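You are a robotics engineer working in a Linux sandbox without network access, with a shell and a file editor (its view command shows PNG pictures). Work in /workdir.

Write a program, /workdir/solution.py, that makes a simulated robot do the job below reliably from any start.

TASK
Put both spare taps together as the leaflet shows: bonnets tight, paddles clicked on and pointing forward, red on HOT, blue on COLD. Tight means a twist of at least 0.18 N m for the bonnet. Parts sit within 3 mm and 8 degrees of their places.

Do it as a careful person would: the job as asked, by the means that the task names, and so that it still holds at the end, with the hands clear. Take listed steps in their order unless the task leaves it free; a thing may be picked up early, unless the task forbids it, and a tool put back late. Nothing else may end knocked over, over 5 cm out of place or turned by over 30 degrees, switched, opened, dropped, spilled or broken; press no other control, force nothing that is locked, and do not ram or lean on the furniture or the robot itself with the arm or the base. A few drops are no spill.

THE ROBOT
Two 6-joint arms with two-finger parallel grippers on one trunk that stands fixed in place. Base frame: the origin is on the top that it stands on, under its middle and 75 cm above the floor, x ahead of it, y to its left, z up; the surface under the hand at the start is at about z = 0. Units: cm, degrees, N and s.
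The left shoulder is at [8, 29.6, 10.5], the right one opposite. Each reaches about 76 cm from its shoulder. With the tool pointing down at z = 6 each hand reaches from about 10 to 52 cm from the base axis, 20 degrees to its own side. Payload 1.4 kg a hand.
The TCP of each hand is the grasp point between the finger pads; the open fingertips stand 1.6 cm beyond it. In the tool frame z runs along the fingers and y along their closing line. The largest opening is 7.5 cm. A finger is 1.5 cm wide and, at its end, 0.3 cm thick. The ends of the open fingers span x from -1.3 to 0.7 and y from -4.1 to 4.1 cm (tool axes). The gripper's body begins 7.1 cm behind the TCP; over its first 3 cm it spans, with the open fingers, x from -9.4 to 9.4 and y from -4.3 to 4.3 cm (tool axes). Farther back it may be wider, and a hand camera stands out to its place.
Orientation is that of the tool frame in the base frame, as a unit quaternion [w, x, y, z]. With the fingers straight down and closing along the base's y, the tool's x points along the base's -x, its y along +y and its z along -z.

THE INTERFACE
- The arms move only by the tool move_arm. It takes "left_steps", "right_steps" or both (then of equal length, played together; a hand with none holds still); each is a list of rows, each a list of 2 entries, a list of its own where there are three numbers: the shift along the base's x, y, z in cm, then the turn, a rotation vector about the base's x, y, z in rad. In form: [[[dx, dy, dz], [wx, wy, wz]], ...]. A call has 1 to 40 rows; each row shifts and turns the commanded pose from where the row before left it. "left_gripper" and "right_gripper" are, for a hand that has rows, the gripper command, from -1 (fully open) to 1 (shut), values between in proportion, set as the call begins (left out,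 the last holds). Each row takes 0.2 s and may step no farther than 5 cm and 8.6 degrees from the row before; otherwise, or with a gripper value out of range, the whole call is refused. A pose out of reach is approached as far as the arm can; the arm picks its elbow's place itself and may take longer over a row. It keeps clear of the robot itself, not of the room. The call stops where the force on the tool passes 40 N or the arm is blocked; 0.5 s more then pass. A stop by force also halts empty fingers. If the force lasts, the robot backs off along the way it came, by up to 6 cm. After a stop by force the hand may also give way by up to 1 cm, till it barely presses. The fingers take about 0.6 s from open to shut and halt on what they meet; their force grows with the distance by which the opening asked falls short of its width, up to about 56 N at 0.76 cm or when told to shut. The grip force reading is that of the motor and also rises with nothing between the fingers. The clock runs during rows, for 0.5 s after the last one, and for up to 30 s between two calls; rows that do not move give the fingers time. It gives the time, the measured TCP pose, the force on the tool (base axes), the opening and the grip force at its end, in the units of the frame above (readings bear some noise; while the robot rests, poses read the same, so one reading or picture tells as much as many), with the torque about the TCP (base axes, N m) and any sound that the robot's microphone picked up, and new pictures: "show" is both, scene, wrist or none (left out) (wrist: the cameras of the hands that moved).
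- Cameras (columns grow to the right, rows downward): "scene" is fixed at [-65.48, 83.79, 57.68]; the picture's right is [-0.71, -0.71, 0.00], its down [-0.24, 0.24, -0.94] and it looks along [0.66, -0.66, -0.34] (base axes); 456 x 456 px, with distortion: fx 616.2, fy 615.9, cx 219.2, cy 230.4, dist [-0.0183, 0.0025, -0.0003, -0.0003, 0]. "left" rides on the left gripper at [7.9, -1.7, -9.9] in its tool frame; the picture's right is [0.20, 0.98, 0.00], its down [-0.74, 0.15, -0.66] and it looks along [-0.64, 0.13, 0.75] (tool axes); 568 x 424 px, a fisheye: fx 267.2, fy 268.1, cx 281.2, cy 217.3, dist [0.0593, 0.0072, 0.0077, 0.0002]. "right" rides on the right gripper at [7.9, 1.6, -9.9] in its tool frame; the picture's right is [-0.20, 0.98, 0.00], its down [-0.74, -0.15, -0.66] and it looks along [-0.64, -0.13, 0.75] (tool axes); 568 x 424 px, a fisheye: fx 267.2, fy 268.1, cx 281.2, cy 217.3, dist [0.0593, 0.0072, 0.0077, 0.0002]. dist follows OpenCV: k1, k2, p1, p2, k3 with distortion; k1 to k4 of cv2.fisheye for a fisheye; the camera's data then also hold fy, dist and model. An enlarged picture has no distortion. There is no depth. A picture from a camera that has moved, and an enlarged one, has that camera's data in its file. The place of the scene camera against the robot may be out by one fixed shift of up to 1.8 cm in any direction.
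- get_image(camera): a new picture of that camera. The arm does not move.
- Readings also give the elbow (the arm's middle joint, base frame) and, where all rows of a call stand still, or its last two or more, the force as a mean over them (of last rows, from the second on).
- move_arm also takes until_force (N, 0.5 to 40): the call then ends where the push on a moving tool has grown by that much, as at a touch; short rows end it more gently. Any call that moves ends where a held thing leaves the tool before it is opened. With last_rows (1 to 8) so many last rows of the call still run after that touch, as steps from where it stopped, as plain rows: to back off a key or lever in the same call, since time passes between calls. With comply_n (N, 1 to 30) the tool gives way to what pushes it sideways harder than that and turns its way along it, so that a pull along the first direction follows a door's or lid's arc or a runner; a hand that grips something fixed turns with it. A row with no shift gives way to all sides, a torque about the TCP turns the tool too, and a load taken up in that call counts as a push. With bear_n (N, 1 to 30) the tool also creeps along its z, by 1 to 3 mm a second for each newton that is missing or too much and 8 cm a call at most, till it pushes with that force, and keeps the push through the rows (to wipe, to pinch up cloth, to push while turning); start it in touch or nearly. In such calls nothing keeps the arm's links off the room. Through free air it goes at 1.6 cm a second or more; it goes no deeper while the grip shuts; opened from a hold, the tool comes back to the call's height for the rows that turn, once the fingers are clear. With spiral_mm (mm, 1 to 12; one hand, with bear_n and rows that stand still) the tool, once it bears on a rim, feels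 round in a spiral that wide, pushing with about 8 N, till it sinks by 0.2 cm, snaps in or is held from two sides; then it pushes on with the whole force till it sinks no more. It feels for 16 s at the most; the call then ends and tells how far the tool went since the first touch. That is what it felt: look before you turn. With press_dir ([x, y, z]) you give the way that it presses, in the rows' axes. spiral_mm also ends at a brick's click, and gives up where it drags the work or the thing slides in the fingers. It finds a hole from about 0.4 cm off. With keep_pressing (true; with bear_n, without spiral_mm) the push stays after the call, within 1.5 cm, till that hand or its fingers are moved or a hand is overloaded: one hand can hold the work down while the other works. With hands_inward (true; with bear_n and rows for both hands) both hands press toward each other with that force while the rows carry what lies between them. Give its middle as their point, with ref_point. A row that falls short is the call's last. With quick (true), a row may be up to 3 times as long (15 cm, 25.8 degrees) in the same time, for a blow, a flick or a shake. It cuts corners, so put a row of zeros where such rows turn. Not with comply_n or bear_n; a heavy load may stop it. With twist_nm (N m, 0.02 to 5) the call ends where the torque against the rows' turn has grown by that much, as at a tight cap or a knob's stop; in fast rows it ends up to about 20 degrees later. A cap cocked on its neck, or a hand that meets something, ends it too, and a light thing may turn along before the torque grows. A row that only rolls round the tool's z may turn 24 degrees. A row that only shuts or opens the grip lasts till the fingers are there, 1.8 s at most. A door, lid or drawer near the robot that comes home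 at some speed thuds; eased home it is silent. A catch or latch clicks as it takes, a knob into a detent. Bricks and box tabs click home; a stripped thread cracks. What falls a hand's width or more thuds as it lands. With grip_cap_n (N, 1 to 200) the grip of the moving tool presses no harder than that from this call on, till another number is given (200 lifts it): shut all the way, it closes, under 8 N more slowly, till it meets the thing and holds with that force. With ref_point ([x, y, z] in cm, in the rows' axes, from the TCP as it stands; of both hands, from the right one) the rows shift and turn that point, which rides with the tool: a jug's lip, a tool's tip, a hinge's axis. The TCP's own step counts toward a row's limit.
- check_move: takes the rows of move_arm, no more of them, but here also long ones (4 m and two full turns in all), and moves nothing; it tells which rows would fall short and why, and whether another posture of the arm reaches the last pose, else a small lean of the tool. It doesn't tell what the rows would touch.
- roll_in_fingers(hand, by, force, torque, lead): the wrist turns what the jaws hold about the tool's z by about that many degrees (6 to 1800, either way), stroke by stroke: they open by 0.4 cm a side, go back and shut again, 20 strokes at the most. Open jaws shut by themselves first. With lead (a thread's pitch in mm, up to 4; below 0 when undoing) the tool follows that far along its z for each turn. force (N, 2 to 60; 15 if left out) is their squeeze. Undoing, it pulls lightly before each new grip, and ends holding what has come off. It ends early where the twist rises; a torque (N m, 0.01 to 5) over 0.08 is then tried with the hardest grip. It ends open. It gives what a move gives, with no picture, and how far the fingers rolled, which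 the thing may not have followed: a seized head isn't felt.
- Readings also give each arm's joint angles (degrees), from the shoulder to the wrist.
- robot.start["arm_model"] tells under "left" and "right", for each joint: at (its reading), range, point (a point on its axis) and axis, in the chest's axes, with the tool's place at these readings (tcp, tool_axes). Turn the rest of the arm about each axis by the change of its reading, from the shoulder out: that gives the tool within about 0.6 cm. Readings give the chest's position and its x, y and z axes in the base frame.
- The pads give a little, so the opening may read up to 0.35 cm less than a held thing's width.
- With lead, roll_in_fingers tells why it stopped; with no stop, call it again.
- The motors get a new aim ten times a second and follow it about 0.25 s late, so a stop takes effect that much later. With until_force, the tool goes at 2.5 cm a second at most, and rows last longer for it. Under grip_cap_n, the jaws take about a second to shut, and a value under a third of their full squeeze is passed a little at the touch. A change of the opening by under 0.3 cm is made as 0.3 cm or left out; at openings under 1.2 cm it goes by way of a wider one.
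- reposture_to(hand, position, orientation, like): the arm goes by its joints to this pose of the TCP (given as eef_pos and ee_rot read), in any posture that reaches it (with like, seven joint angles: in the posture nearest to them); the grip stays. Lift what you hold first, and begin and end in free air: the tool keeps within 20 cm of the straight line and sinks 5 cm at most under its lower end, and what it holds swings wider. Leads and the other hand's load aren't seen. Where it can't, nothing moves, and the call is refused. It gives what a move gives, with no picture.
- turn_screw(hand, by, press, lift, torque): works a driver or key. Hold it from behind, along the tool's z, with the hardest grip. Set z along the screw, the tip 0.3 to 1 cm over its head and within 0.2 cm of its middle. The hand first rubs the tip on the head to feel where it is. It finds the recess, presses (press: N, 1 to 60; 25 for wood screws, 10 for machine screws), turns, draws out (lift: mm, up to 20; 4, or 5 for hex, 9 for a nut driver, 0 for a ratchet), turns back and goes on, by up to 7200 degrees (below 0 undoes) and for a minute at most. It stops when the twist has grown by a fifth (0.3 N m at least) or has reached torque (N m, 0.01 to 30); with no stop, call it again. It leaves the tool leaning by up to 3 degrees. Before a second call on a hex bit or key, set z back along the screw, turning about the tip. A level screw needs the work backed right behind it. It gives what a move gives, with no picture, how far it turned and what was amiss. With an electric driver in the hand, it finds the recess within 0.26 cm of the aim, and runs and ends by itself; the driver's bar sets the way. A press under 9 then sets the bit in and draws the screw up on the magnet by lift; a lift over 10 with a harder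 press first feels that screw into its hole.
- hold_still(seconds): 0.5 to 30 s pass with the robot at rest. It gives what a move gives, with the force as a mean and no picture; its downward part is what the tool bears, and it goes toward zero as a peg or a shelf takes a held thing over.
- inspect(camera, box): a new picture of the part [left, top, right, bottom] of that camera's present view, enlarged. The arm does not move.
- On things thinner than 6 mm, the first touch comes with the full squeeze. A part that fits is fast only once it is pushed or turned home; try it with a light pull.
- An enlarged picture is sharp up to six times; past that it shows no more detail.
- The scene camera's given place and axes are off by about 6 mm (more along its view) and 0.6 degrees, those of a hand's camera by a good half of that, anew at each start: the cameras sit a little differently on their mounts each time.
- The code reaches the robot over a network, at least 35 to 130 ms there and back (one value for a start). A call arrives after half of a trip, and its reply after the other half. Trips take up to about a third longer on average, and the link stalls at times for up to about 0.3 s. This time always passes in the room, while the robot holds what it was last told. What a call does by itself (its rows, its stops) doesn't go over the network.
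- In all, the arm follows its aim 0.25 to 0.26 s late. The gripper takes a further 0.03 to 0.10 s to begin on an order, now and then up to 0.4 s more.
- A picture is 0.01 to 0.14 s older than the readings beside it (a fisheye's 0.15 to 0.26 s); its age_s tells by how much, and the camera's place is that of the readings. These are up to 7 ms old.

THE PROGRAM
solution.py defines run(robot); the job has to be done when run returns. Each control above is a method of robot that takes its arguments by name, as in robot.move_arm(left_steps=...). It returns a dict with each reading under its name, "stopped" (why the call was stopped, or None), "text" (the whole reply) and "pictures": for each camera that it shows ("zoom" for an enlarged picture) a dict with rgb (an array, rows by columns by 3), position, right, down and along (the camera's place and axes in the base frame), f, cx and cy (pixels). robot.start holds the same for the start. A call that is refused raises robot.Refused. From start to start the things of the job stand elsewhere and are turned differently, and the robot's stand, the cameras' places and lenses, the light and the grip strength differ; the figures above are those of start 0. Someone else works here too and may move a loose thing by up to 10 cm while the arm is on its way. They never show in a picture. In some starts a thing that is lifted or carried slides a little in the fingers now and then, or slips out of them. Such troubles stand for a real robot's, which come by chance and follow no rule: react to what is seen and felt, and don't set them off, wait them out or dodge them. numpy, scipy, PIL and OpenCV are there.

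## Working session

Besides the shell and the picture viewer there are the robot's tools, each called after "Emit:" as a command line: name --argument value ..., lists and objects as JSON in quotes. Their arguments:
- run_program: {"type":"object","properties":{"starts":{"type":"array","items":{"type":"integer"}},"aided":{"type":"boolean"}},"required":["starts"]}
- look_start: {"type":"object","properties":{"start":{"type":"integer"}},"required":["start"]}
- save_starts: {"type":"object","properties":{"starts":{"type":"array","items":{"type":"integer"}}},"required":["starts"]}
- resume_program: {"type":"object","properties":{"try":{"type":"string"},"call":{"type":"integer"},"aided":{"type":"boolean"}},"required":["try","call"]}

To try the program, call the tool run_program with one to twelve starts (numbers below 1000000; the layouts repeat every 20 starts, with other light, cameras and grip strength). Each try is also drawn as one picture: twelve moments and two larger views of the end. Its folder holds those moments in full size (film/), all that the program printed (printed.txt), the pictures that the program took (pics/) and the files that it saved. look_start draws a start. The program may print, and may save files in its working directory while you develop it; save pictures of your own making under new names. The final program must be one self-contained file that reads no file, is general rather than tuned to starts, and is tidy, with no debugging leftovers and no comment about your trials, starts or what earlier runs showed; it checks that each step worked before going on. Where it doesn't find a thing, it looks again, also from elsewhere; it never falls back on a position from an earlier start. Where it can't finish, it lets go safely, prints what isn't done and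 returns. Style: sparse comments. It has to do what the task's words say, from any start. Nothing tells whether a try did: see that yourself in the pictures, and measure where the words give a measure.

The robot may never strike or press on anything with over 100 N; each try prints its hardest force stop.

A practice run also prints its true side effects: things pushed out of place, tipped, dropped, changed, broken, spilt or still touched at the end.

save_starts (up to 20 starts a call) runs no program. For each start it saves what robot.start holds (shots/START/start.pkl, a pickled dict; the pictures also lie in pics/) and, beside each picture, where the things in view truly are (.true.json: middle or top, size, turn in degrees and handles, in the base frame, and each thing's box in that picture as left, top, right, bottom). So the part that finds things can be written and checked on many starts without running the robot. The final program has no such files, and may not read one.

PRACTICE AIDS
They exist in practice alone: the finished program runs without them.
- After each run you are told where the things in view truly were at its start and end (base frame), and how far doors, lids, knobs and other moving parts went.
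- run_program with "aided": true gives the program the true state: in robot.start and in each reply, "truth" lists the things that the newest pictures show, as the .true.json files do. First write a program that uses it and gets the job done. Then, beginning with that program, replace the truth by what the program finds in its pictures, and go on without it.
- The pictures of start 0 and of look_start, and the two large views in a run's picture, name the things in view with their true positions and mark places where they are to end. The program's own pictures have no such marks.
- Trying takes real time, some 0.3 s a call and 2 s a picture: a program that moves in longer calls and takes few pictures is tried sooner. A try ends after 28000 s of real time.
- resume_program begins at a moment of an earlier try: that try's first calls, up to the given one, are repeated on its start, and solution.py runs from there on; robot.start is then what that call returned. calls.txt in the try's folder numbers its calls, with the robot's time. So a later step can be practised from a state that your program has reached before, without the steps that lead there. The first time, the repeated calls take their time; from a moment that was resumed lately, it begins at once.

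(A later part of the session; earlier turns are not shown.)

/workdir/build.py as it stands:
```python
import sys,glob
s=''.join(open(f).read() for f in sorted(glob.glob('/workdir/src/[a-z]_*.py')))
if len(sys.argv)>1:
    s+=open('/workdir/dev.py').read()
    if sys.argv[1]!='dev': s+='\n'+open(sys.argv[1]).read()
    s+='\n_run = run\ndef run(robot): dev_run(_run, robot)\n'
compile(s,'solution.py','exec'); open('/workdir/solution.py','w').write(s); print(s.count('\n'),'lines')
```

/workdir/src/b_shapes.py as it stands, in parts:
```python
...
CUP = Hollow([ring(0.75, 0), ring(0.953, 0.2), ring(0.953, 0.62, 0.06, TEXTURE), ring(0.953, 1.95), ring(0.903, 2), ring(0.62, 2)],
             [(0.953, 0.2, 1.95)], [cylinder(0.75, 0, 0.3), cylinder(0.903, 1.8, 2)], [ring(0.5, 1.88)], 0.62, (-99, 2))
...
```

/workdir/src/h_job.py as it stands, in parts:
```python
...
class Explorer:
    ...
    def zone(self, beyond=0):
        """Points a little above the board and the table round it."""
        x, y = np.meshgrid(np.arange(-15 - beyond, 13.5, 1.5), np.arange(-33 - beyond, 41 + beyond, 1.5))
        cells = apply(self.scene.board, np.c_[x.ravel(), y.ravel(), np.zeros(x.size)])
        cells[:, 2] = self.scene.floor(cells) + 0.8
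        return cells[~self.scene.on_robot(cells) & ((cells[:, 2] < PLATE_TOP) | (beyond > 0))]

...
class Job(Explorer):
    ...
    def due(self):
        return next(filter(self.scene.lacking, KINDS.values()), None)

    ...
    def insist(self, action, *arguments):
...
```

Emit:
run_program --starts '[412,413,414,415,416,417,418,419,420,421,422,423]' --aided false

```text
start 412: the program ran to its end; ended at 965 s after 518 calls; force stops 0; side effects: none; picture: runs/037_start412/film.png
truly, at the start (base frame, cm): seal cup middle [18.4, 4.2, 1.5], turned -118.0 degrees; valve stem middle [24.9, 21.1, 2.2], turned 129.0 degrees; spring middle [38.8, 20.3, 0.7], turned 19.0 degrees; seal cup middle [19.5, -38.4, 1.5], turned -20.0 degrees; valve stem middle [23.7, -34.0, 2.7], turned -59.0 degrees; spring middle [25.7, -30.6, 1.2], turned -128.0 degrees; bonnet middle [29.0, 2.7, 1.8], turned -73.0 degrees; red paddle middle [29.4, -37.6, 1.3], turned 28.0 degrees; bonnet middle [31.8, -28.0, 1.8], turned 1.0 degrees; blue paddle middle [25.6, 11.5, 1.3], turned -172.0 degrees; red hot water paddle middle [45.4, 30.1, 20.0], turned to -0.0 degrees (shut 0.0, open 20.0); leaflet middle [55.7, -44.5, 13.3], turned -94.0 degrees; tap holder middle [28.5, -13.0, 3.8], turned -90.0 degrees; tap kit board middle [28.5, -13.0, 0.7], turned -90.0 degrees; blue cold water paddle middle [45.0, 19.8, 20.0], turned to -0.0 degrees (shut 0.0, open 20.0); drip tray grille middle [48.2, 25.2, 2.8], turned -92.0 degrees
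truly, at the end (base frame, cm): bonnet middle [28.3, -18.0, 7.3], turned -141.0 degrees; red paddle middle [26.2, -8.0, 9.5], turned -90.0 degrees; bonnet middle [28.3, -8.0, 7.3], turned 58.0 degrees; blue paddle middle [26.2, -18.0, 9.5], turned -90.0 degrees; red hot water paddle middle [45.4, 30.1, 20.0], turned to -0.0 degrees (shut 0.0, open 20.0); blue cold water paddle middle [45.0, 19.8, 20.0], turned to -0.0 degrees (shut 0.0, open 20.0); tap holder middle [28.5, -13.0, 3.8], turned -90.0 degrees; tap kit board middle [28.5, -13.0, 0.7], turned -90.0 degrees; drip tray grille middle [48.2, 25.2, 2.8], turned -92.0 degrees; drip tray middle [48.2, 25.2, 1.9], turned -92.0 degrees; leaflet middle [55.7, -44.5, 13.3], turned -94.0 degrees; water dispenser middle [59.0, 24.7, 19.3], turned -92.0 degrees; dispenser plug middle [37.0, -77.5, 18.0], turned 180.0 degrees; bottle seat middle [61.3, 24.6, 35.3], turned -92.0 degrees
truly, parts that move: red hot water paddle turns from 0 (shut) to 20 (open) degrees: -0 at the start, -0 to -0 on the way, -0 at the end; blue cold water paddle turns from 0 (shut) to 20 (open) degrees: -0 at the start, -0 to -0 on the way, -0 at the end
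the seal cup did not go onto the COLD tap; trying again
stopped in row 10 (right hand): the held thing left the tool; trying again
both taps are put together

start 413: the program ran to its end; ended at 805 s after 423 calls; force stops 0; side effects: none; picture: runs/037_start413/film.png
truly, at the start (base frame, cm): seal cup middle [19.0, -3.7, 1.5], turned 78.0 degrees; valve stem middle [17.1, 12.9, 2.7], turned 21.0 degrees; spring middle [26.8, 13.6, 1.2], turned 76.0 degrees; seal cup middle [25.5, 5.9, 1.5], turned -72.0 degrees; valve stem middle [22.6, -29.1, 2.7], turned -26.0 degrees; bonnet middle [33.0, 7.2, 1.8], turned 104.0 degrees; red paddle middle [27.6, -30.0, 1.3], turned 21.0 degrees; bonnet middle [30.0, -23.0, 1.8], turned -90.0 degrees; blue paddle middle [30.2, 19.3, 1.2], turned -172.0 degrees; red hot water paddle middle [45.4, 35.1, 20.0], turned to -0.0 degrees (shut 0.0, open 20.0); leaflet middle [59.1, -33.6, 13.3], turned -90.0 degrees; blue cold water paddle middle [45.0, 24.8, 20.0], turned to -0.0 degrees (shut 0.0, open 20.0); drip tray grille middle [48.2, 30.2, 2.8], turned -92.0 degrees; drip tray middle [48.2, 30.2, 1.9], turned -92.0 degrees; tap holder middle [28.5, -8.0, 3.8], turned -90.0 degrees; tap kit board middle [28.5, -8.0, 0.7], turned -90.0 degrees
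truly, at the end (base frame, cm): valve stem middle [28.2, -13.0, 7.7], turned 19.0 degrees; bonnet middle [28.3, -3.0, 7.3], turned 3.0 degrees; red paddle middle [26.2, -3.0, 9.5], turned -90.0 degrees; bonnet middle [28.2, -13.0, 7.3], turned -116.0 degrees; blue paddle middle [26.2, -13.0, 9.5], turned -90.0 degrees; red hot water paddle middle [45.4, 35.1, 20.0], turned to -0.0 degrees (shut 0.0, open 20.0); blue cold water paddle middle [45.0, 24.8, 20.0], turned to -0.0 degrees (shut 0.0, open 20.0); drip tray grille middle [48.2, 30.2, 2.8], turned -92.0 degrees; drip tray middle [48.2, 30.2, 1.9], turned -92.0 degrees; tap holder middle [28.5, -8.0, 3.8], turned -90.0 degrees; leaflet middle [59.1, -33.6, 13.3], turned -90.0 degrees; tap kit board middle [28.5, -8.0, 0.7], turned -90.0 degrees; dispenser plug middle [37.0, -72.5, 18.0], turned 180.0 degrees; water dispenser middle [59.0, 29.7, 19.3], turned -92.0 degrees; bottle seat middle [61.3, 29.6, 35.3], turned -92.0 degrees
truly, parts that move: red hot water paddle turns from 0 (shut) to 20 (open) degrees: -0 at the start, -0 to -0 on the way, -0 at the end; blue cold water paddle turns from 0 (shut) to 20 (open) degrees: -0 at the start, -0 to -0 on the way, -0 at the end
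the seal cup is not where it was; trying again
both taps are put together

start 414: the program ran to its end; ended at 737 s after 421 calls; force stops 0; side effects: none; picture: runs/037_start414/film.png
truly, at the start (base frame, cm): valve stem middle [25.8, 14.9, 2.2], turned -102.0 degrees; spring middle [27.1, 2.8, 1.2], turned -124.0 degrees; seal cup middle [20.8, -27.3, 1.5], turned 13.0 degrees; valve stem middle [24.5, -42.0, 2.7], turned 57.0 degrees; spring middle [17.1, -46.5, 1.2], turned -69.0 degrees; bonnet middle [30.0, -8.0, 1.8], turned -90.0 degrees; red paddle middle [31.5, -46.5, 1.3], turned -90.0 degrees; bonnet middle [34.2, -40.6, 1.8], turned 81.0 degrees; blue paddle middle [17.5, 9.4, 0.8], turned 93.0 degrees; tap holder middle [28.5, -23.0, 3.8], turned -90.0 degrees; tap kit board middle [28.5, -23.0, 0.7], turned -90.0 degrees; red hot water paddle middle [45.4, 20.1, 20.0], turned to -0.0 degrees (shut 0.0, open 20.0); drip tray grille middle [48.2, 15.2, 2.8], turned -92.0 degrees; blue cold water paddle middle [45.0, 9.8, 20.0], turned to -0.0 degrees (shut 0.0, open 20.0); drip tray middle [48.2, 15.2, 1.9], turned -92.0 degrees; grey and yellow cloth middle [57.3, -12.7, 1.1], its own corners [[49.1, -6.0, 0.3], [44.2, -5.5, 0.3], [55.0, -2.2, 0.3], [48.2, -9.5, 0.8]], 32% lying open
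truly, at the end (base frame, cm): seal cup middle [28.2, -28.0, 5.7], turned -145.0 degrees; valve stem middle [28.2, -28.0, 7.7], turned -164.0 degrees; spring middle [28.1, -18.0, 7.6], turned -154.0 degrees; seal cup middle [28.2, -18.0, 5.7], turned 43.0 degrees; valve stem middle [28.2, -18.0, 7.7], turned 119.0 degrees; spring middle [28.3, -28.0, 7.6], turned -7.0 degrees; bonnet middle [28.3, -18.0, 7.3], turned -128.0 degrees; red paddle middle [26.2, -18.0, 9.5], turned -90.0 degrees; bonnet middle [28.2, -28.0, 7.3], turned 25.0 degrees; blue paddle middle [26.2, -28.0, 9.5], turned -90.0 degrees; tap holder middle [28.4, -23.0, 3.8], turned -90.0 degrees; tap kit board middle [28.5, -23.0, 0.7], turned -90.0 degrees; red hot water paddle middle [45.4, 20.1, 20.0], turned to -0.0 degrees (shut 0.0, open 20.0); leaflet middle [56.1, -52.7, 13.3], turned -101.0 degrees; drip tray grille middle [48.2, 15.2, 2.8], turned -92.0 degrees; blue cold water paddle middle [45.0, 9.8, 20.0], turned to -0.0 degrees (shut 0.0, open 20.0)
truly, parts that move: red hot water paddle turns from 0 (shut) to 20 (open) degrees: -0 at the start, -0 to -0 on the way, -0 at the end; blue cold water paddle turns from 0 (shut) to 20 (open) degrees: -0 at the start, -0 to -0 on the way, -0 at the end
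the seal cup is not where it was; trying again
both taps are put together

start 415: the program ran to its end; ended at 714 s after 416 calls; force stops 0; side effects: none; picture: runs/037_start415/film.png
truly, at the start (base frame, cm): seal cup middle [19.1, -20.9, 1.5], turned 3.0 degrees; valve stem middle [24.6, 1.2, 2.7], turned 130.0 degrees; spring middle [30.2, 13.7, 0.7], turned 81.0 degrees; seal cup middle [25.9, -47.4, 1.5], turned -23.0 degrees; valve stem middle [20.4, -33.3, 2.7], turned 14.0 degrees; spring middle [24.9, -41.3, 1.2], turned 77.0 degrees; bonnet middle [28.1, -8.7, 1.8], turned -78.0 degrees; red paddle middle [31.5, -46.5, 1.3], turned -90.0 degrees; bonnet middle [29.7, -40.5, 1.8], turned 47.0 degrees; blue paddle middle [22.3, 13.0, 0.8], turned 168.0 degrees; red hot water paddle middle [45.4, 20.1, 20.0], turned to -0.0 degrees (shut 0.0, open 20.0); blue cold water paddle middle [45.0, 9.8, 20.0], turned to -0.0 degrees (shut 0.0, open 20.0); drip tray grille middle [48.2, 15.2, 2.8], turned -92.0 degrees; drip tray middle [48.2, 15.2, 1.9], turned -92.0 degrees; water dispenser middle [59.0, 14.7, 19.3], turned -92.0 degrees; tap holder middle [28.5, -23.0, 3.8], turned -90.0 degrees
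truly, at the end (base frame, cm): valve stem middle [28.3, -28.0, 7.7], turned 42.0 degrees; bonnet middle [28.2, -28.0, 7.3], turned -142.0 degrees; red paddle middle [26.2, -18.0, 9.5], turned -90.0 degrees; bonnet middle [28.3, -18.0, 7.3], turned 33.0 degrees; blue paddle middle [26.2, -28.0, 9.5], turned -90.0 degrees; tap holder middle [28.5, -23.0, 3.8], turned -90.0 degrees; tap kit board middle [28.5, -23.0, 0.7], turned -90.0 degrees; red hot water paddle middle [45.4, 20.1, 20.0], turned to -0.0 degrees (shut 0.0, open 20.0); leaflet middle [54.7, -49.5, 13.3], turned -96.0 degrees; blue cold water paddle middle [45.0, 9.8, 20.0], turned to -0.0 degrees (shut 0.0, open 20.0); drip tray grille middle [48.2, 15.2, 2.8], turned -92.0 degrees; drip tray middle [48.2, 15.2, 1.9], turned -92.0 degrees; water dispenser middle [59.0, 14.7, 19.3], turned -92.0 degrees; grey and yellow cloth middle [57.3, -12.7, 1.1], its own corners [[49.1, -6.0, 0.3], [44.2, -5.5, 0.3], [55.0, -2.2, 0.3], [48.2, -9.5, 0.8]], 32% lying open
truly, parts that move: red hot water paddle turns from 0 (shut) to 20 (open) degrees: -0 at the start, -0 to -0 on the way, -0 at the end; blue cold water paddle turns from 0 (shut) to 20 (open) degrees: -0 at the start, -0 to -0 on the way, -0 at the end
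both taps are put together

start 416: the program ran to its end; ended at 883 s after 508 calls; force stops 0; side effects: none; picture: runs/037_start416/film.png
truly, at the start (base frame, cm): seal cup middle [16.8, 2.3, 1.5], turned 32.0 degrees; valve stem middle [26.8, 28.2, 2.7], turned 63.0 degrees; spring middle [34.5, 29.1, 1.2], turned -84.0 degrees; seal cup middle [18.6, -6.6, 1.5], turned -126.0 degrees; spring middle [17.5, -14.7, 1.2], turned -128.0 degrees; bonnet middle [28.5, 15.6, 1.8], turned 41.0 degrees; red paddle middle [27.1, -19.3, 1.3], turned -17.0 degrees; bonnet middle [31.4, -12.3, 1.8], turned -57.0 degrees; blue paddle middle [20.6, 33.4, 1.1], turned -154.0 degrees; leaflet middle [57.4, -21.4, 13.3], turned -82.0 degrees; blue cold water paddle middle [45.0, 34.8, 20.0], turned to -0.0 degrees (shut 0.0, open 20.0); tap holder middle [28.5, 2.0, 3.8], turned -90.0 degrees; tap kit board middle [28.5, 2.0, 0.7], turned -90.0 degrees; drip tray grille middle [48.2, 40.2, 2.8], turned -92.0 degrees; red hot water paddle middle [45.4, 45.1, 20.0], turned to -0.0 degrees (shut 0.0, open 20.0); drip tray middle [48.2, 40.2, 1.9], turned -92.0 degrees
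truly, at the end (base frame, cm): valve stem middle [28.3, -3.0, 7.7], turned 154.0 degrees; bonnet middle [28.4, 7.0, 7.3], turned -74.0 degrees; red paddle middle [26.3, 7.0, 9.5], turned -90.0 degrees; bonnet middle [28.3, -3.0, 7.3], turned -55.0 degrees; blue paddle middle [26.3, -3.0, 9.5], turned -90.0 degrees; blue cold water paddle middle [45.0, 34.8, 20.0], turned to -0.0 degrees (shut 0.0, open 20.0); red hot water paddle middle [45.4, 45.1, 20.0], turned to -0.0 degrees (shut 0.0, open 20.0); dispenser plug middle [37.0, -62.5, 18.0], turned 180.0 degrees; drip tray grille middle [48.2, 40.2, 2.8], turned -92.0 degrees; drip tray middle [48.2, 40.2, 1.9], turned -92.0 degrees; leaflet middle [57.4, -21.4, 13.3], turned -82.0 degrees; water dispenser middle [59.0, 39.7, 19.3], turned -92.0 degrees; tap holder middle [28.5, 2.0, 3.8], turned -90.0 degrees; tap kit board middle [28.5, 2.0, 0.7], turned -90.0 degrees; grey and yellow cloth middle [57.3, 12.3, 1.1], its own corners [[49.1, 19.0, 0.3], [44.2, 19.5, 0.3], [55.0, 22.8, 0.3], [48.2, 15.5, 0.8]], 32% lying open
truly, parts that move: blue cold water paddle turns from 0 (shut) to 20 (open) degrees: -0 at the start, -0 to -0 on the way, -0 at the end; red hot water paddle turns from 0 (shut) to 20 (open) degrees: -0 at the start, -0 to -0 on the way, -0 at the end
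no valve stem is to be had; trying again
the valve stem did not go onto the COLD tap; trying again
the left arm finds no clear way; trying again
the bonnet is not where it was; trying again
both taps are put together

start 417: the program ran to its end; ended at 1012 s after 613 calls; force stops 0; side effects: none; picture: runs/037_start417/film.png
truly, at the start (base frame, cm): seal cup middle [21.0, -0.8, 1.5], turned 170.0 degrees; valve stem middle [17.7, 21.5, 2.2], turned -122.0 degrees; spring middle [32.3, 17.8, 1.2], turned -116.0 degrees; seal cup middle [16.7, 3.5, 1.5], turned -22.0 degrees; valve stem middle [21.0, -17.5, 2.7], turned -18.0 degrees; spring middle [23.5, -22.3, 1.2], turned 83.0 degrees; bonnet middle [30.0, 7.0, 1.8], turned -90.0 degrees; red paddle middle [26.8, -31.0, 1.3], turned -58.0 degrees; bonnet middle [30.1, -21.9, 1.8], turned -111.0 degrees; blue paddle middle [25.5, 18.6, 1.3], turned 12.0 degrees; red hot water paddle middle [45.4, 35.1, 20.0], turned to -0.0 degrees (shut 0.0, open 20.0); leaflet middle [56.0, -40.0, 13.3], turned -92.0 degrees; blue cold water paddle middle [45.0, 24.8, 20.0], turned to -0.0 degrees (shut 0.0, open 20.0); drip tray grille middle [48.2, 30.2, 2.8], turned -92.0 degrees; drip tray middle [48.2, 30.2, 1.9], turned -92.0 degrees; tap holder middle [28.5, -8.0, 3.8], turned -90.0 degrees
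truly, at the end (base frame, cm): valve stem middle [28.4, -13.0, 7.7], turned -26.0 degrees; bonnet middle [28.3, -3.1, 7.3], turned 177.0 degrees; red paddle middle [26.2, -3.1, 9.5], turned -90.0 degrees; bonnet middle [28.4, -13.1, 7.3], turned 169.0 degrees; blue paddle middle [26.3, -13.1, 9.5], turned -90.0 degrees; red hot water paddle middle [45.4, 35.1, 20.0], turned to -0.0 degrees (shut 0.0, open 20.0); blue cold water paddle middle [45.0, 24.8, 20.0], turned to -0.0 degrees (shut 0.0, open 20.0); drip tray grille middle [48.2, 30.2, 2.8], turned -92.0 degrees; drip tray middle [48.2, 30.2, 1.9], turned -92.0 degrees; leaflet middle [56.0, -40.0, 13.3], turned -92.0 degrees; tap holder middle [28.5, -8.1, 3.8], turned -90.0 degrees; tap kit board middle [28.5, -8.0, 0.7], turned -90.0 degrees; dispenser plug middle [37.0, -72.5, 18.0], turned 180.0 degrees; water dispenser middle [59.0, 29.7, 19.3], turned -92.0 degrees; insulating frame middle [41.5, 39.5, -19.6], turned -90.0 degrees; bottle seat middle [61.3, 29.6, 35.3], turned -92.0 degrees
truly, parts that move: red hot water paddle turns from 0 (shut) to 20 (open) degrees: -0 at the start, -0 to -0 on the way, -0 at the end; blue cold water paddle turns from 0 (shut) to 20 (open) degrees: -0 at the start, -0 to -0 on the way, -0 at the end
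the seal cup did not go onto the COLD tap; trying again
the seal cup did not go onto the COLD tap; trying again
the seal cup did not go onto the HOT tap; trying again
the seal cup did not go onto the COLD tap; trying again
the seal cup did not go onto the COLD tap; trying again
the spring did not go onto the HOT tap; trying again
the spring did not go onto the HOT tap; trying again
the spring did not go onto the HOT tap; trying again
both taps are put together

start 418: the program ran to its end; ended at 807 s after 473 calls; force stops 0; side effects: none; picture: runs/037_start418/film.png
truly, at the start (base frame, cm): seal cup middle [17.0, 21.7, 1.5], turned -35.0 degrees; valve stem middle [25.1, 32.6, 2.7], turned -149.0 degrees; spring middle [16.0, 44.9, 0.7], turned -72.0 degrees; seal cup middle [20.1, 18.0, 1.5], turned -170.0 degrees; spring middle [21.0, 5.5, 1.2], turned -122.0 degrees; bonnet middle [28.8, 26.0, 1.8], turned -73.0 degrees; red paddle middle [31.5, -11.5, 1.3], turned -90.0 degrees; bonnet middle [29.1, -5.5, 1.8], turned 18.0 degrees; blue paddle middle [32.6, 42.5, 1.1], turned 159.0 degrees; tap holder middle [28.5, 12.0, 3.8], turned -90.0 degrees; tap kit board middle [28.5, 12.0, 0.7], turned -90.0 degrees; grey and yellow cloth middle [57.3, 22.3, 1.1], its own corners [[49.1, 29.0, 0.3], [44.2, 29.5, 0.3], [55.0, 32.8, 0.3], [48.2, 25.5, 0.8]], 32% lying open; dispenser plug middle [37.0, -52.5, 18.0], turned 180.0 degrees; blue cold water paddle middle [45.0, 44.8, 20.0], turned to -0.0 degrees (shut 0.0, open 20.0); leaflet middle [60.6, -7.9, 13.3], turned -89.0 degrees; drip tray grille middle [48.2, 50.2, 2.8], turned -92.0 degrees
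truly, at the end (base frame, cm): valve stem middle [28.3, 7.0, 7.7], turned -49.0 degrees; bonnet middle [28.3, 17.0, 7.3], turned -129.0 degrees; red paddle middle [26.3, 17.0, 9.5], turned -90.0 degrees; bonnet middle [28.3, 7.0, 7.3], turned -86.0 degrees; blue paddle middle [26.3, 7.0, 9.5], turned -90.0 degrees; blue cold water paddle middle [45.0, 44.8, 20.0], turned to -0.0 degrees (shut 0.0, open 20.0); red hot water paddle middle [45.4, 55.1, 20.0], turned to -0.0 degrees (shut 0.0, open 20.0); drip tray grille middle [48.2, 50.2, 2.8], turned -92.0 degrees; drip tray middle [48.2, 50.2, 1.9], turned -92.0 degrees; tap holder middle [28.5, 12.0, 3.8], turned -90.0 degrees; tap kit board middle [28.5, 12.0, 0.7], turned -90.0 degrees; water dispenser middle [59.0, 49.7, 19.3], turned -92.0 degrees; grey and yellow cloth middle [57.3, 22.3, 1.1], its own corners [[49.1, 29.0, 0.3], [44.2, 29.5, 0.3], [55.0, 32.8, 0.3], [48.2, 25.5, 0.8]], 32% lying open
truly, parts that move: blue cold water paddle turns from 0 (shut) to 20 (open) degrees: -0 at the start, -0 to -0 on the way, -0 at the end; red hot water paddle turns from 0 (shut) to 20 (open) degrees: -0 at the start, -0 to -0 on the way, -0 at the end
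the valve stem did not go onto the HOT tap; trying again
both taps are put together

start 419: the program ran to its end; ended at 828 s after 485 calls; force stops 0; side effects: none; picture: runs/037_start419/film.png
truly, at the start (base frame, cm): seal cup middle [20.6, -6.7, 1.5], turned -96.0 degrees; valve stem middle [32.5, 14.9, 2.7], turned 77.0 degrees; spring middle [18.4, 14.9, 1.2], turned 125.0 degrees; seal cup middle [16.6, -2.3, 1.5], turned -66.0 degrees; valve stem middle [20.9, -2.8, 2.7], turned 150.0 degrees; bonnet middle [32.4, 10.5, 1.8], turned -90.0 degrees; red paddle middle [29.5, -32.8, 1.3], turned 168.0 degrees; bonnet middle [33.1, -21.8, 1.8], turned -134.0 degrees; blue paddle middle [15.4, 24.6, 0.8], turned 160.0 degrees; leaflet middle [55.1, -29.1, 13.3], turned -82.0 degrees; red hot water paddle middle [45.4, 35.1, 20.0], turned to -0.0 degrees (shut 0.0, open 20.0); blue cold water paddle middle [45.0, 24.8, 20.0], turned to -0.0 degrees (shut 0.0, open 20.0); drip tray grille middle [48.2, 30.2, 2.8], turned -92.0 degrees; drip tray middle [48.2, 30.2, 1.9], turned -92.0 degrees; tap holder middle [28.5, -8.0, 3.8], turned -90.0 degrees; tap kit board middle [28.5, -8.0, 0.7], turned -90.0 degrees
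truly, at the end (base frame, cm): valve stem middle [28.2, -13.0, 7.7], turned 120.0 degrees; bonnet middle [28.3, -3.0, 7.3], turned -156.0 degrees; red paddle middle [26.2, -3.0, 9.5], turned -90.0 degrees; bonnet middle [28.2, -13.0, 7.3], turned 137.0 degrees; blue paddle middle [26.2, -13.0, 9.5], turned -90.0 degrees; red hot water paddle middle [45.4, 35.1, 20.0], turned to -0.0 degrees (shut 0.0, open 20.0); blue cold water paddle middle [45.0, 24.8, 20.0], turned to -0.0 degrees (shut 0.0, open 20.0); drip tray grille middle [48.2, 30.2, 2.8], turned -92.0 degrees; drip tray middle [48.2, 30.2, 1.9], turned -92.0 degrees; leaflet middle [55.1, -29.1, 13.3], turned -82.0 degrees; tap holder middle [28.5, -8.0, 3.8], turned -90.0 degrees; tap kit board middle [28.5, -8.0, 0.7], turned -90.0 degrees; dispenser plug middle [37.0, -72.5, 18.0], turned 180.0 degrees; water dispenser middle [59.0, 29.7, 19.3], turned -92.0 degrees; bottle seat middle [61.3, 29.6, 35.3], turned -92.0 degrees
truly, parts that move: red hot water paddle turns from 0 (shut) to 20 (open) degrees: -0 at the start, -0 to -0 on the way, -0 at the end; blue cold water paddle turns from 0 (shut) to 20 (open) degrees: -0 at the start, -0 to -0 on the way, -0 at the end
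the seal cup did not go onto the HOT tap; trying again
both taps are put together

start 420: the program ran to its end; ended at 1191 s after 701 calls; force stops 0; side effects: none; picture: runs/037_start420/film.png
truly, at the start (base frame, cm): seal cup middle [18.1, -0.6, 1.5], turned 68.0 degrees; valve stem middle [17.2, 34.0, 2.2], turned -167.0 degrees; spring middle [26.6, 31.7, 0.6], turned -180.0 degrees; seal cup middle [24.5, -17.3, 1.5], turned 142.0 degrees; valve stem middle [16.6, -15.8, 2.7], turned -138.0 degrees; spring middle [17.8, 3.2, 1.2], turned 103.0 degrees; bonnet middle [33.1, 17.1, 1.8], turned 162.0 degrees; red paddle middle [30.0, -22.1, 1.3], turned -12.0 degrees; bonnet middle [30.0, -13.0, 1.8], turned -90.0 degrees; blue paddle middle [32.2, 28.6, 1.3], turned 77.0 degrees; leaflet middle [53.0, -31.2, 13.3], turned -90.0 degrees; blue cold water paddle middle [45.0, 34.8, 20.0], turned to -0.0 degrees (shut 0.0, open 20.0); tap holder middle [28.5, 2.0, 3.8], turned -90.0 degrees; tap kit board middle [28.5, 2.0, 0.7], turned -90.0 degrees; drip tray grille middle [48.2, 40.2, 2.8], turned -92.0 degrees; red hot water paddle middle [45.4, 45.1, 20.0], turned to -0.0 degrees (shut 0.0, open 20.0)
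truly, at the end (base frame, cm): valve stem middle [28.3, -3.0, 7.7], turned -139.0 degrees; bonnet middle [28.3, 7.0, 7.3], turned 54.0 degrees; red paddle middle [26.3, 7.0, 9.5], turned -90.0 degrees; bonnet middle [28.3, -3.0, 7.3], turned -49.0 degrees; blue paddle middle [26.2, -3.0, 9.5], turned -90.0 degrees; drip tray grille middle [48.2, 40.2, 2.8], turned -92.0 degrees; drip tray middle [48.2, 40.2, 1.9], turned -92.0 degrees; dispenser plug middle [37.0, -62.5, 18.0], turned 180.0 degrees; leaflet middle [53.0, -31.2, 13.3], turned -90.0 degrees; water dispenser middle [59.0, 39.7, 19.3], turned -92.0 degrees; tap holder middle [28.5, 2.0, 3.8], turned -90.0 degrees; tap kit board middle [28.5, 2.0, 0.7], turned -90.0 degrees; grey and yellow cloth middle [57.3, 12.3, 1.1], its own corners [[49.1, 19.0, 0.3], [44.2, 19.5, 0.3], [55.0, 22.8, 0.3], [48.2, 15.5, 0.8]], 32% lying open
truly, parts that move: blue cold water paddle turns from 0 (shut) to 20 (open) degrees: -0 at the start, -0 to -0 on the way, -0 at the end; red hot water paddle turns from 0 (shut) to 20 (open) degrees: -0 at the start, -0 to -0 on the way, -0 at the end
the seal cup did not go onto the HOT tap; trying again
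the seal cup did not go onto the HOT tap; trying again
the seal cup did not go onto the HOT tap; trying again
the seal cup did not go onto the HOT tap; trying again
the seal cup did not go onto the HOT tap; trying again
the seal cup did not go onto the HOT tap; trying again
the seal cup is not where it was; trying again
stopped in row 22 (left hand): the held thing left the tool; trying again
stopped in row 29 (left hand): the held thing left the tool; trying again
the spring is not where it was; trying again
stopped in row 5 (left hand): the held thing left the tool; trying again
the blue paddle did not go onto the COLD tap; trying again
both taps are put together

start 421: the program ran to its end; ended at 843 s after 494 calls; force stops 0; side effects: none; picture: runs/037_start421/film.png
truly, at the start (base frame, cm): seal cup middle [17.9, 10.1, 1.5], turned 33.0 degrees; valve stem middle [15.5, 22.0, 2.2], turned -56.0 degrees; spring middle [25.2, 22.7, 1.2], turned -24.0 degrees; seal cup middle [17.1, -15.4, 1.5], turned 72.0 degrees; valve stem middle [20.3, -9.2, 2.7], turned 86.0 degrees; spring middle [18.7, 5.1, 1.2], turned 0.0 degrees; bonnet middle [30.0, 17.0, 1.8], turned -90.0 degrees; red paddle middle [26.2, -24.1, 1.3], turned 62.0 degrees; bonnet middle [32.9, -14.3, 1.8], turned 103.0 degrees; blue paddle middle [29.6, 31.8, 1.1], turned -109.0 degrees; blue cold water paddle middle [45.0, 34.8, 20.0], turned to -0.0 degrees (shut 0.0, open 20.0); leaflet middle [59.9, -22.1, 13.3], turned -95.0 degrees; tap holder middle [28.5, 2.0, 3.8], turned -90.0 degrees; tap kit board middle [28.5, 2.0, 0.7], turned -90.0 degrees; drip tray grille middle [48.2, 40.2, 2.8], turned -92.0 degrees; red hot water paddle middle [45.4, 45.1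, 20.0], turned to -0.0 degrees (shut 0.0, open 20.0)
truly, at the end (base frame, cm): valve stem middle [28.2, -3.0, 7.7], turned 79.0 degrees; bonnet middle [28.3, 7.0, 7.3], turned -107.0 degrees; red paddle middle [26.3, 7.0, 9.5], turned -90.0 degrees; bonnet middle [28.3, -3.0, 7.3], turned 86.0 degrees; blue paddle middle [26.2, -3.0, 9.5], turned -90.0 degrees; blue cold water paddle middle [45.0, 34.8, 20.0], turned to -0.0 degrees (shut 0.0, open 20.0); red hot water paddle middle [45.4, 45.1, 20.0], turned to -0.0 degrees (shut 0.0, open 20.0); drip tray grille middle [48.2, 40.2, 2.8], turned -92.0 degrees; dispenser plug middle [37.0, -62.5, 18.0], turned 180.0 degrees; drip tray middle [48.2, 40.2, 1.9], turned -92.0 degrees; water dispenser middle [59.0, 39.7, 19.3], turned -92.0 degrees; leaflet middle [59.9, -22.1, 13.3], turned -95.0 degrees; tap holder middle [28.5, 2.0, 3.8], turned -90.0 degrees; tap kit board middle [28.5, 2.0, 0.7], turned -90.0 degrees; bottle seat middle [61.3, 39.6, 35.3], turned -92.0 degrees; grey and yellow cloth middle [57.3, 12.3, 1.1], its own corners [[49.1, 19.0, 0.3], [44.2, 19.5, 0.3], [55.0, 22.8, 0.3], [48.2, 15.5, 0.8]], 32% lying open
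truly, parts that move: blue cold water paddle turns from 0 (shut) to 20 (open) degrees: -0 at the start, -0 to -0 on the way, -0 at the end; red hot water paddle turns from 0 (shut) to 20 (open) degrees: -0 at the start, -0 to -0 on the way, -0 at the end
the seal cup did not go onto the COLD tap; trying again
the seal cup did not go onto the COLD tap; trying again
both taps are put together

start 422: the program ran to its end; ended at 987 s after 630 calls; force stops 0; side effects: none; picture: runs/037_start422/film.png
truly, at the start (base frame, cm): seal cup middle [19.8, 2.9, 1.5], turned -84.0 degrees; valve stem middle [16.9, 24.3, 2.2], turned 155.0 degrees; spring middle [19.1, 18.8, 1.2], turned -95.0 degrees; seal cup middle [33.1, -33.8, 1.5], turned 33.0 degrees; valve stem middle [26.6, -33.7, 2.7], turned 8.0 degrees; spring middle [21.3, -16.6, 1.2], turned -46.0 degrees; bonnet middle [29.4, 9.5, 1.8], turned -63.0 degrees; red paddle middle [19.3, -9.5, 1.3], turned -146.0 degrees; bonnet middle [30.9, -26.4, 1.8], turned 119.0 degrees; blue paddle middle [33.7, 21.0, 1.1], turned 179.0 degrees; leaflet middle [57.7, -34.6, 13.3], turned -89.0 degrees; blue cold water paddle middle [45.0, 24.8, 20.0], turned to -0.0 degrees (shut 0.0, open 20.0); drip tray grille middle [48.2, 30.2, 2.8], turned -92.0 degrees; drip tray middle [48.2, 30.2, 1.9], turned -92.0 degrees; tap holder middle [28.5, -8.0, 3.8], turned -90.0 degrees; tap kit board middle [28.5, -8.0, 0.7], turned -90.0 degrees
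truly, at the end (base frame, cm): bonnet middle [28.3, -3.0, 7.3], turned -98.0 degrees; red paddle middle [26.2, -3.0, 9.5], turned -90.0 degrees; bonnet middle [28.2, -13.0, 7.3], turned 63.0 degrees; blue paddle middle [26.2, -13.0, 9.5], turned -90.0 degrees; red hot water paddle middle [45.4, 35.1, 20.0], turned to -0.0 degrees (shut 0.0, open 20.0); blue cold water paddle middle [45.0, 24.8, 20.0], turned to -0.0 degrees (shut 0.0, open 20.0); drip tray grille middle [48.2, 30.2, 2.8], turned -92.0 degrees; drip tray middle [48.2, 30.2, 1.9], turned -92.0 degrees; leaflet middle [57.7, -34.6, 13.3], turned -89.0 degrees; tap holder middle [28.4, -8.0, 3.8], turned -90.0 degrees; tap kit board middle [28.5, -8.0, 0.7], turned -90.0 degrees; dispenser plug middle [37.0, -72.5, 18.0], turned 180.0 degrees; water dispenser middle [59.0, 29.7, 19.3], turned -92.0 degrees
truly, parts that move: blue cold water paddle turns from 0 (shut) to 20 (open) degrees: -0 at the start, -0 to -0 on the way, -0 at the end; red hot water paddle turns from 0 (shut) to 20 (open) degrees: -0 at the start, -0 to -0 on the way, -0 at the end
the seal cup did not go onto the HOT tap; trying again
the seal cup did not go onto the HOT tap; trying again
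the seal cup did not go onto the HOT tap; trying again
the seal cup did not go onto the HOT tap; trying again
the seal cup did not go onto the HOT tap; trying again
the seal cup did not go onto the HOT tap; trying again
the spring is not where it was; trying again
the spring did not go onto the COLD tap; trying again
both taps are put together

start 423: the program ran to its end; ended at 1299 s after 588 calls; force stops 0; side effects: none; picture: runs/037_start423/film.png
truly, at the start (base frame, cm): seal cup middle [17.9, -6.8, 1.5], turned 36.0 degrees; valve stem middle [39.7, 24.4, 2.2], turned -44.0 degrees; spring middle [23.8, 13.1, 1.2], turned -54.0 degrees; seal cup middle [16.6, 3.3, 1.5], turned 173.0 degrees; valve stem middle [22.1, -21.4, 2.7], turned 104.0 degrees; spring middle [31.0, -27.5, 1.2], turned -21.0 degrees; bonnet middle [31.7, 9.0, 1.8], turned -49.0 degrees; red paddle middle [28.5, -33.4, 1.3], turned 25.0 degrees; bonnet middle [32.4, -22.5, 1.8], turned 144.0 degrees; blue paddle middle [22.1, 27.0, 0.8], turned 103.0 degrees; leaflet middle [55.6, -36.2, 13.3], turned -90.0 degrees; blue cold water paddle middle [45.0, 24.8, 20.0], turned to -0.0 degrees (shut 0.0, open 20.0); drip tray grille middle [48.2, 30.2, 2.8], turned -92.0 degrees; drip tray middle [48.2, 30.2, 1.9], turned -92.0 degrees; tap holder middle [28.5, -8.0, 3.8], turned -90.0 degrees; tap kit board middle [28.5, -8.0, 0.7], turned -90.0 degrees
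truly, at the end (base frame, cm): valve stem middle [28.2, -13.0, 7.7], turned 110.0 degrees; bonnet middle [28.2, -3.0, 7.3], turned -112.0 degrees; red paddle middle [26.2, -3.0, 9.5], turned -90.0 degrees; bonnet middle [28.2, -13.0, 7.3], turned 133.0 degrees; blue paddle middle [26.2, -13.0, 9.5], turned -90.0 degrees; blue cold water paddle middle [45.0, 24.8, 20.0], turned to -0.0 degrees (shut 0.0, open 20.0); drip tray grille middle [48.2, 30.2, 2.8], turned -92.0 degrees; drip tray middle [48.2, 30.2, 1.9], turned -92.0 degrees; leaflet middle [55.6, -36.2, 13.3], turned -90.0 degrees; tap holder middle [28.4, -8.0, 3.8], turned -90.0 degrees; tap kit board middle [28.5, -8.0, 0.7], turned -90.0 degrees; dispenser plug middle [37.0, -72.5, 18.0], turned 180.0 degrees; water dispenser middle [59.0, 29.7, 19.3], turned -92.0 degrees; bottle seat middle [61.3, 29.6, 35.3], turned -92.0 degrees
truly, parts that move: blue cold water paddle turns from 0 (shut) to 20 (open) degrees: -0 at the start, -0 to -0 on the way, -0 at the end; red hot water paddle turns from 0 (shut) to 20 (open) degrees: -0 at the start, -0 to -0 on the way, -0 at the end
stopped in row 9 (right hand): the held thing left the tool; trying again
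stopped in row 9 (left hand): the held thing left the tool; trying again
stopped in row 12 (left hand): the held thing left the tool; trying again
the red paddle has swung in the fingers; trying again
stopped in row 11 (left hand): the held thing left the tool; trying again
both taps are put together
```

```bash
cd /workdir && ls runs/037_start420 runs/037_start420/film && ls runs/037_start420/pics | wc -l && head -5 runs/037_start420/calls.txt | cut -c1-250
```

```text
runs/037_start420:
calls.txt
film
film.png
pics
printed.txt
solution.py

runs/037_start420/film:
00_0s.png
01_40s.png
02_78s.png
03_118s.png
04_167s.png
05_233s.png
06_365s.png
07_560s.png
08_747s.png
09_879s.png
10_1036s.png
11_1191s.png
514
1 2.5 s move_arm
2 2.5 s get_image
3 2.6 s inspect
4 2.7 s inspect
5 5.0 s move_arm
```

View /workdir/runs/037_start420/film.png

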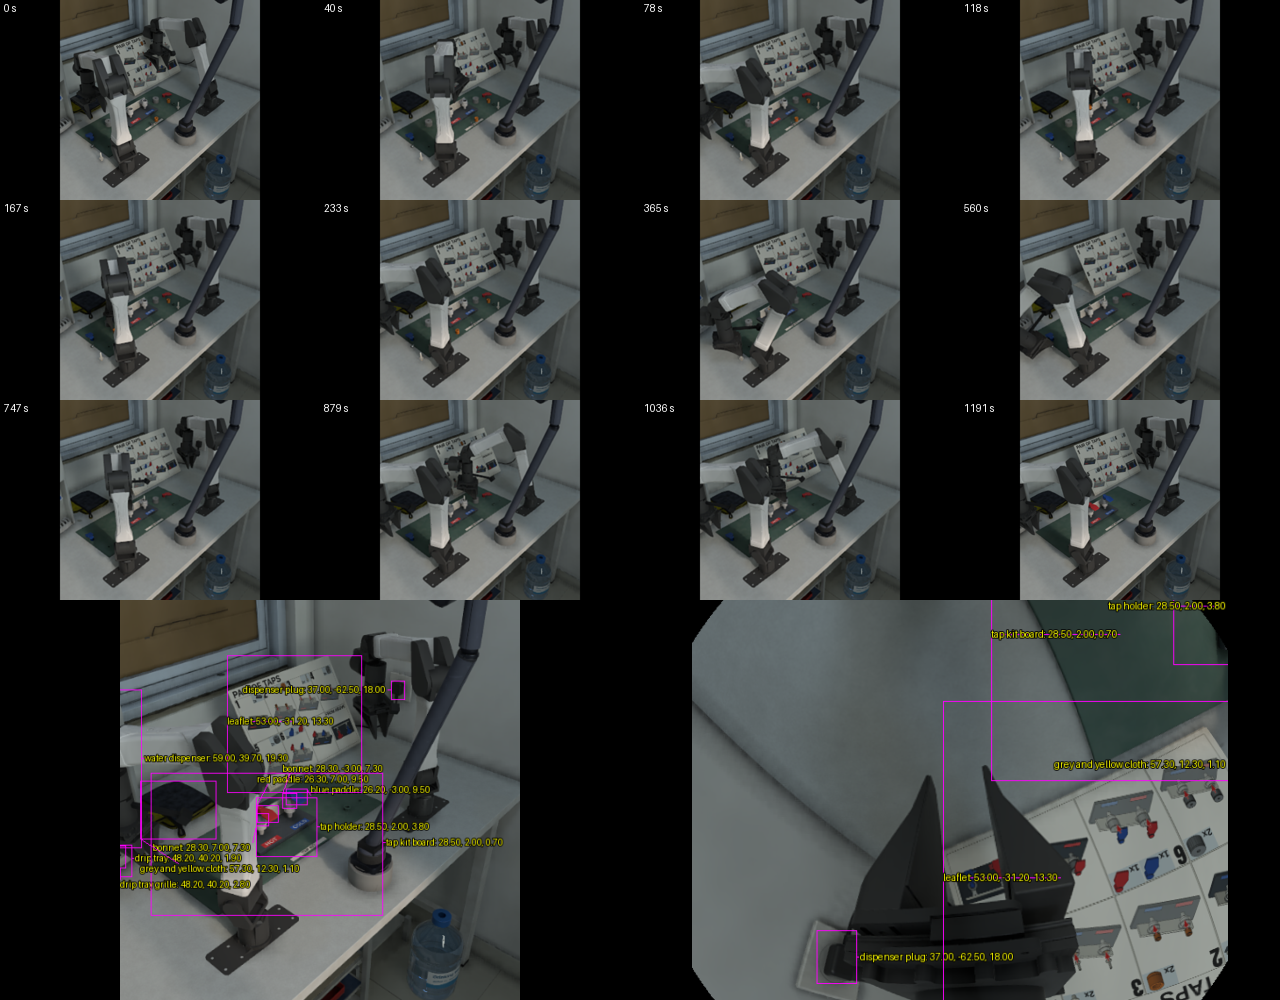

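```bash
cd /workdir && ls exp && cat > exp/cups.py <<'EOF'
def run(robot):
    job = Job(robot)
    job.insist(job.calibrate); job.insist(job.survey, job.zone(), 8)
    while job.due().shape is CUP and job.patience > 0:
        job.insist(job.fit)
EOF
python3 build.py exp/cups.py
```

```text
common.py
cup.py
cur.py
e1_.py
e2_.py
e3_.py
e4_.py
e5_.py
e6_.py
e7_.py
e8_.py
f1.py
f2.py
f3.py
g1.py
p1.py
p2.py
2271 lines
```

Emit:
run_program --starts '[417,420,422]' --aided true

```text
start 417: the program ran to its end; ended at 129 s after 93 calls; force stops 0; side effects: none; picture: runs/038_start417/film.png
truly, at the start (base frame, cm): seal cup middle [21.0, -0.8, 1.5], turned 170.0 degrees; valve stem middle [17.7, 21.5, 2.2], turned -122.0 degrees; spring middle [32.3, 17.8, 1.2], turned -116.0 degrees; seal cup middle [16.7, 3.5, 1.5], turned -22.0 degrees; valve stem middle [21.0, -17.5, 2.7], turned -18.0 degrees; spring middle [23.5, -22.3, 1.2], turned 83.0 degrees; bonnet middle [30.0, 7.0, 1.8], turned -90.0 degrees; red paddle middle [26.8, -31.0, 1.3], turned -58.0 degrees; bonnet middle [30.1, -21.9, 1.8], turned -111.0 degrees; blue paddle middle [25.5, 18.6, 1.3], turned 12.0 degrees; red hot water paddle middle [45.4, 35.1, 20.0], turned to -0.0 degrees (shut 0.0, open 20.0); leaflet middle [56.0, -40.0, 13.3], turned -92.0 degrees; blue cold water paddle middle [45.0, 24.8, 20.0], turned to -0.0 degrees (shut 0.0, open 20.0); drip tray grille middle [48.2, 30.2, 2.8], turned -92.0 degrees; drip tray middle [48.2, 30.2, 1.9], turned -92.0 degrees; tap holder middle [28.5, -8.0, 3.8], turned -90.0 degrees
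truly, at the end (base frame, cm): seal cup middle [28.3, -13.0, 5.7], turned 158.0 degrees; valve stem middle [17.7, 21.5, 2.2], turned -122.0 degrees; spring middle [32.3, 17.8, 1.2], turned -116.0 degrees; seal cup middle [28.3, -3.0, 5.7], turned -40.0 degrees; valve stem middle [21.0, -17.5, 2.7], turned -18.0 degrees; spring middle [23.5, -22.3, 1.2], turned 83.0 degrees; bonnet middle [30.0, 7.0, 1.8], turned -90.0 degrees; red paddle middle [26.8, -31.0, 1.3], turned -58.0 degrees; bonnet middle [30.1, -21.9, 1.8], turned -111.0 degrees; blue paddle middle [25.5, 18.6, 1.3], turned 12.0 degrees; tap holder middle [28.5, -8.0, 3.8], turned -90.0 degrees; tap kit board middle [28.5, -8.0, 0.7], turned -90.0 degrees; red hot water paddle middle [45.4, 35.1, 20.0], turned to -0.0 degrees (shut 0.0, open 20.0); blue cold water paddle middle [45.0, 24.8, 20.0], turned to -0.0 degrees (shut 0.0, open 20.0); drip tray grille middle [48.2, 30.2, 2.8], turned -92.0 degrees; drip tray middle [48.2, 30.2, 1.9], turned -92.0 degrees
truly, parts that move: red hot water paddle turns from 0 (shut) to 20 (open) degrees: -0 at the start, -0 to -0 on the way, -0 at the end; blue cold water paddle turns from 0 (shut) to 20 (open) degrees: -0 at the start, -0 to -0 on the way, -0 at the end
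129s real 242 cpu 30 calls 93

start 420: the program ran to its end; ended at 291 s after 225 calls; force stops 0; side effects: none; picture: runs/038_start420/film.png
truly, at the start (base frame, cm): seal cup middle [18.1, -0.6, 1.5], turned 68.0 degrees; valve stem middle [17.2, 34.0, 2.2], turned -167.0 degrees; spring middle [26.6, 31.7, 0.6], turned -180.0 degrees; seal cup middle [24.5, -17.3, 1.5], turned 142.0 degrees; valve stem middle [16.6, -15.8, 2.7], turned -138.0 degrees; spring middle [17.8, 3.2, 1.2], turned 103.0 degrees; bonnet middle [33.1, 17.1, 1.8], turned 162.0 degrees; red paddle middle [30.0, -22.1, 1.3], turned -12.0 degrees; bonnet middle [30.0, -13.0, 1.8], turned -90.0 degrees; blue paddle middle [32.2, 28.6, 1.3], turned 77.0 degrees; leaflet middle [53.0, -31.2, 13.3], turned -90.0 degrees; blue cold water paddle middle [45.0, 34.8, 20.0], turned to -0.0 degrees (shut 0.0, open 20.0); tap holder middle [28.5, 2.0, 3.8], turned -90.0 degrees; tap kit board middle [28.5, 2.0, 0.7], turned -90.0 degrees; drip tray grille middle [48.2, 40.2, 2.8], turned -92.0 degrees; red hot water paddle middle [45.4, 45.1, 20.0], turned to -0.0 degrees (shut 0.0, open 20.0)
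truly, at the end (base frame, cm): seal cup middle [28.3, 7.0, 5.7], turned 103.0 degrees; valve stem middle [17.2, 34.0, 2.2], turned -167.0 degrees; spring middle [26.6, 31.7, 0.6], turned -180.0 degrees; seal cup middle [28.3, -3.0, 5.7], turned 142.0 degrees; valve stem middle [16.6, -15.8, 2.7], turned -138.0 degrees; spring middle [17.8, 3.2, 1.2], turned 102.0 degrees; bonnet middle [33.1, 17.1, 1.8], turned 162.0 degrees; red paddle middle [30.0, -22.1, 1.3], turned -12.0 degrees; bonnet middle [30.0, -13.0, 1.8], turned -90.0 degrees; blue paddle middle [32.2, 28.6, 1.3], turned 76.0 degrees; tap holder middle [28.5, 2.0, 3.8], turned -90.0 degrees; tap kit board middle [28.5, 2.0, 0.7], turned -90.0 degrees; drip tray grille middle [48.2, 40.2, 2.8], turned -92.0 degrees; drip tray middle [48.2, 40.2, 1.9], turned -92.0 degrees; grey and yellow cloth middle [57.3, 12.3, 1.1], its own corners [[49.1, 19.0, 0.3], [44.2, 19.5, 0.3], [55.0, 22.8, 0.3], [48.2, 15.5, 0.8]], 32% lying open; water dispenser middle [59.0, 39.7, 19.3], turned -92.0 degrees
truly, parts that move: blue cold water paddle turns from 0 (shut) to 20 (open) degrees: -0 at the start, -0 to -0 on the way, -0 at the end; red hot water paddle turns from 0 (shut) to 20 (open) degrees: -0 at the start, -0 to -0 on the way, -0 at the end
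114s the seal cup did not go onto the HOT tap; trying again
156s the seal cup did not go onto the HOT tap; trying again
170s the seal cup did not go onto the HOT tap; trying again
223s the seal cup did not go onto the COLD tap; trying again
242s the seal cup did not go onto the COLD tap; trying again
252s the seal cup did not go onto the COLD tap; trying again
291s real 649 cpu 61 calls 225

start 422: the program ran to its end; ended at 161 s after 127 calls; force stops 0; side effects: none; picture: runs/038_start422/film.png
truly, at the start (base frame, cm): seal cup middle [19.8, 2.9, 1.5], turned -84.0 degrees; valve stem middle [16.9, 24.3, 2.2], turned 155.0 degrees; spring middle [19.1, 18.8, 1.2], turned -95.0 degrees; seal cup middle [33.1, -33.8, 1.5], turned 33.0 degrees; valve stem middle [26.6, -33.7, 2.7], turned 8.0 degrees; spring middle [21.3, -16.6, 1.2], turned -46.0 degrees; bonnet middle [29.4, 9.5, 1.8], turned -63.0 degrees; red paddle middle [19.3, -9.5, 1.3], turned -146.0 degrees; bonnet middle [30.9, -26.4, 1.8], turned 119.0 degrees; blue paddle middle [33.7, 21.0, 1.1], turned 179.0 degrees; leaflet middle [57.7, -34.6, 13.3], turned -89.0 degrees; blue cold water paddle middle [45.0, 24.8, 20.0], turned to -0.0 degrees (shut 0.0, open 20.0); drip tray grille middle [48.2, 30.2, 2.8], turned -92.0 degrees; drip tray middle [48.2, 30.2, 1.9], turned -92.0 degrees; tap holder middle [28.5, -8.0, 3.8], turned -90.0 degrees; tap kit board middle [28.5, -8.0, 0.7], turned -90.0 degrees
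truly, at the end (base frame, cm): seal cup middle [28.3, -13.0, 5.7], turned -113.0 degrees; valve stem middle [16.9, 24.3, 2.2], turned 155.0 degrees; spring middle [19.1, 18.8, 1.2], turned -95.0 degrees; seal cup middle [28.3, -3.0, 5.7], turned 89.0 degrees; valve stem middle [26.6, -33.7, 2.7], turned 8.0 degrees; spring middle [21.3, -16.6, 1.2], turned -46.0 degrees; bonnet middle [29.4, 9.5, 1.8], turned -63.0 degrees; red paddle middle [19.3, -9.5, 1.3], turned -146.0 degrees; bonnet middle [30.9, -26.4, 1.8], turned 119.0 degrees; blue paddle middle [33.7, 21.0, 1.1], turned 179.0 degrees; tap holder middle [28.5, -8.0, 3.8], turned -90.0 degrees; tap kit board middle [28.5, -8.0, 0.7], turned -90.0 degrees; red hot water paddle middle [45.4, 35.1, 20.0], turned to -0.0 degrees (shut 0.0, open 20.0); blue cold water paddle middle [45.0, 24.8, 20.0], turned to -0.0 degrees (shut 0.0, open 20.0); drip tray grille middle [48.2, 30.2, 2.8], turned -92.0 degrees; drip tray middle [48.2, 30.2, 1.9], turned -92.0 degrees
truly, parts that move: blue cold water paddle turns from 0 (shut) to 20 (open) degrees: -0 at the start, -0 to -0 on the way, -0 at the end; red hot water paddle turns from 0 (shut) to 20 (open) degrees: -0 at the start, -0 to -0 on the way, -0 at the end
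107s the seal cup did not go onto the COLD tap; trying again
118s the seal cup did not go onto the COLD tap; trying again
160s real 326 cpu 43 calls 127
```

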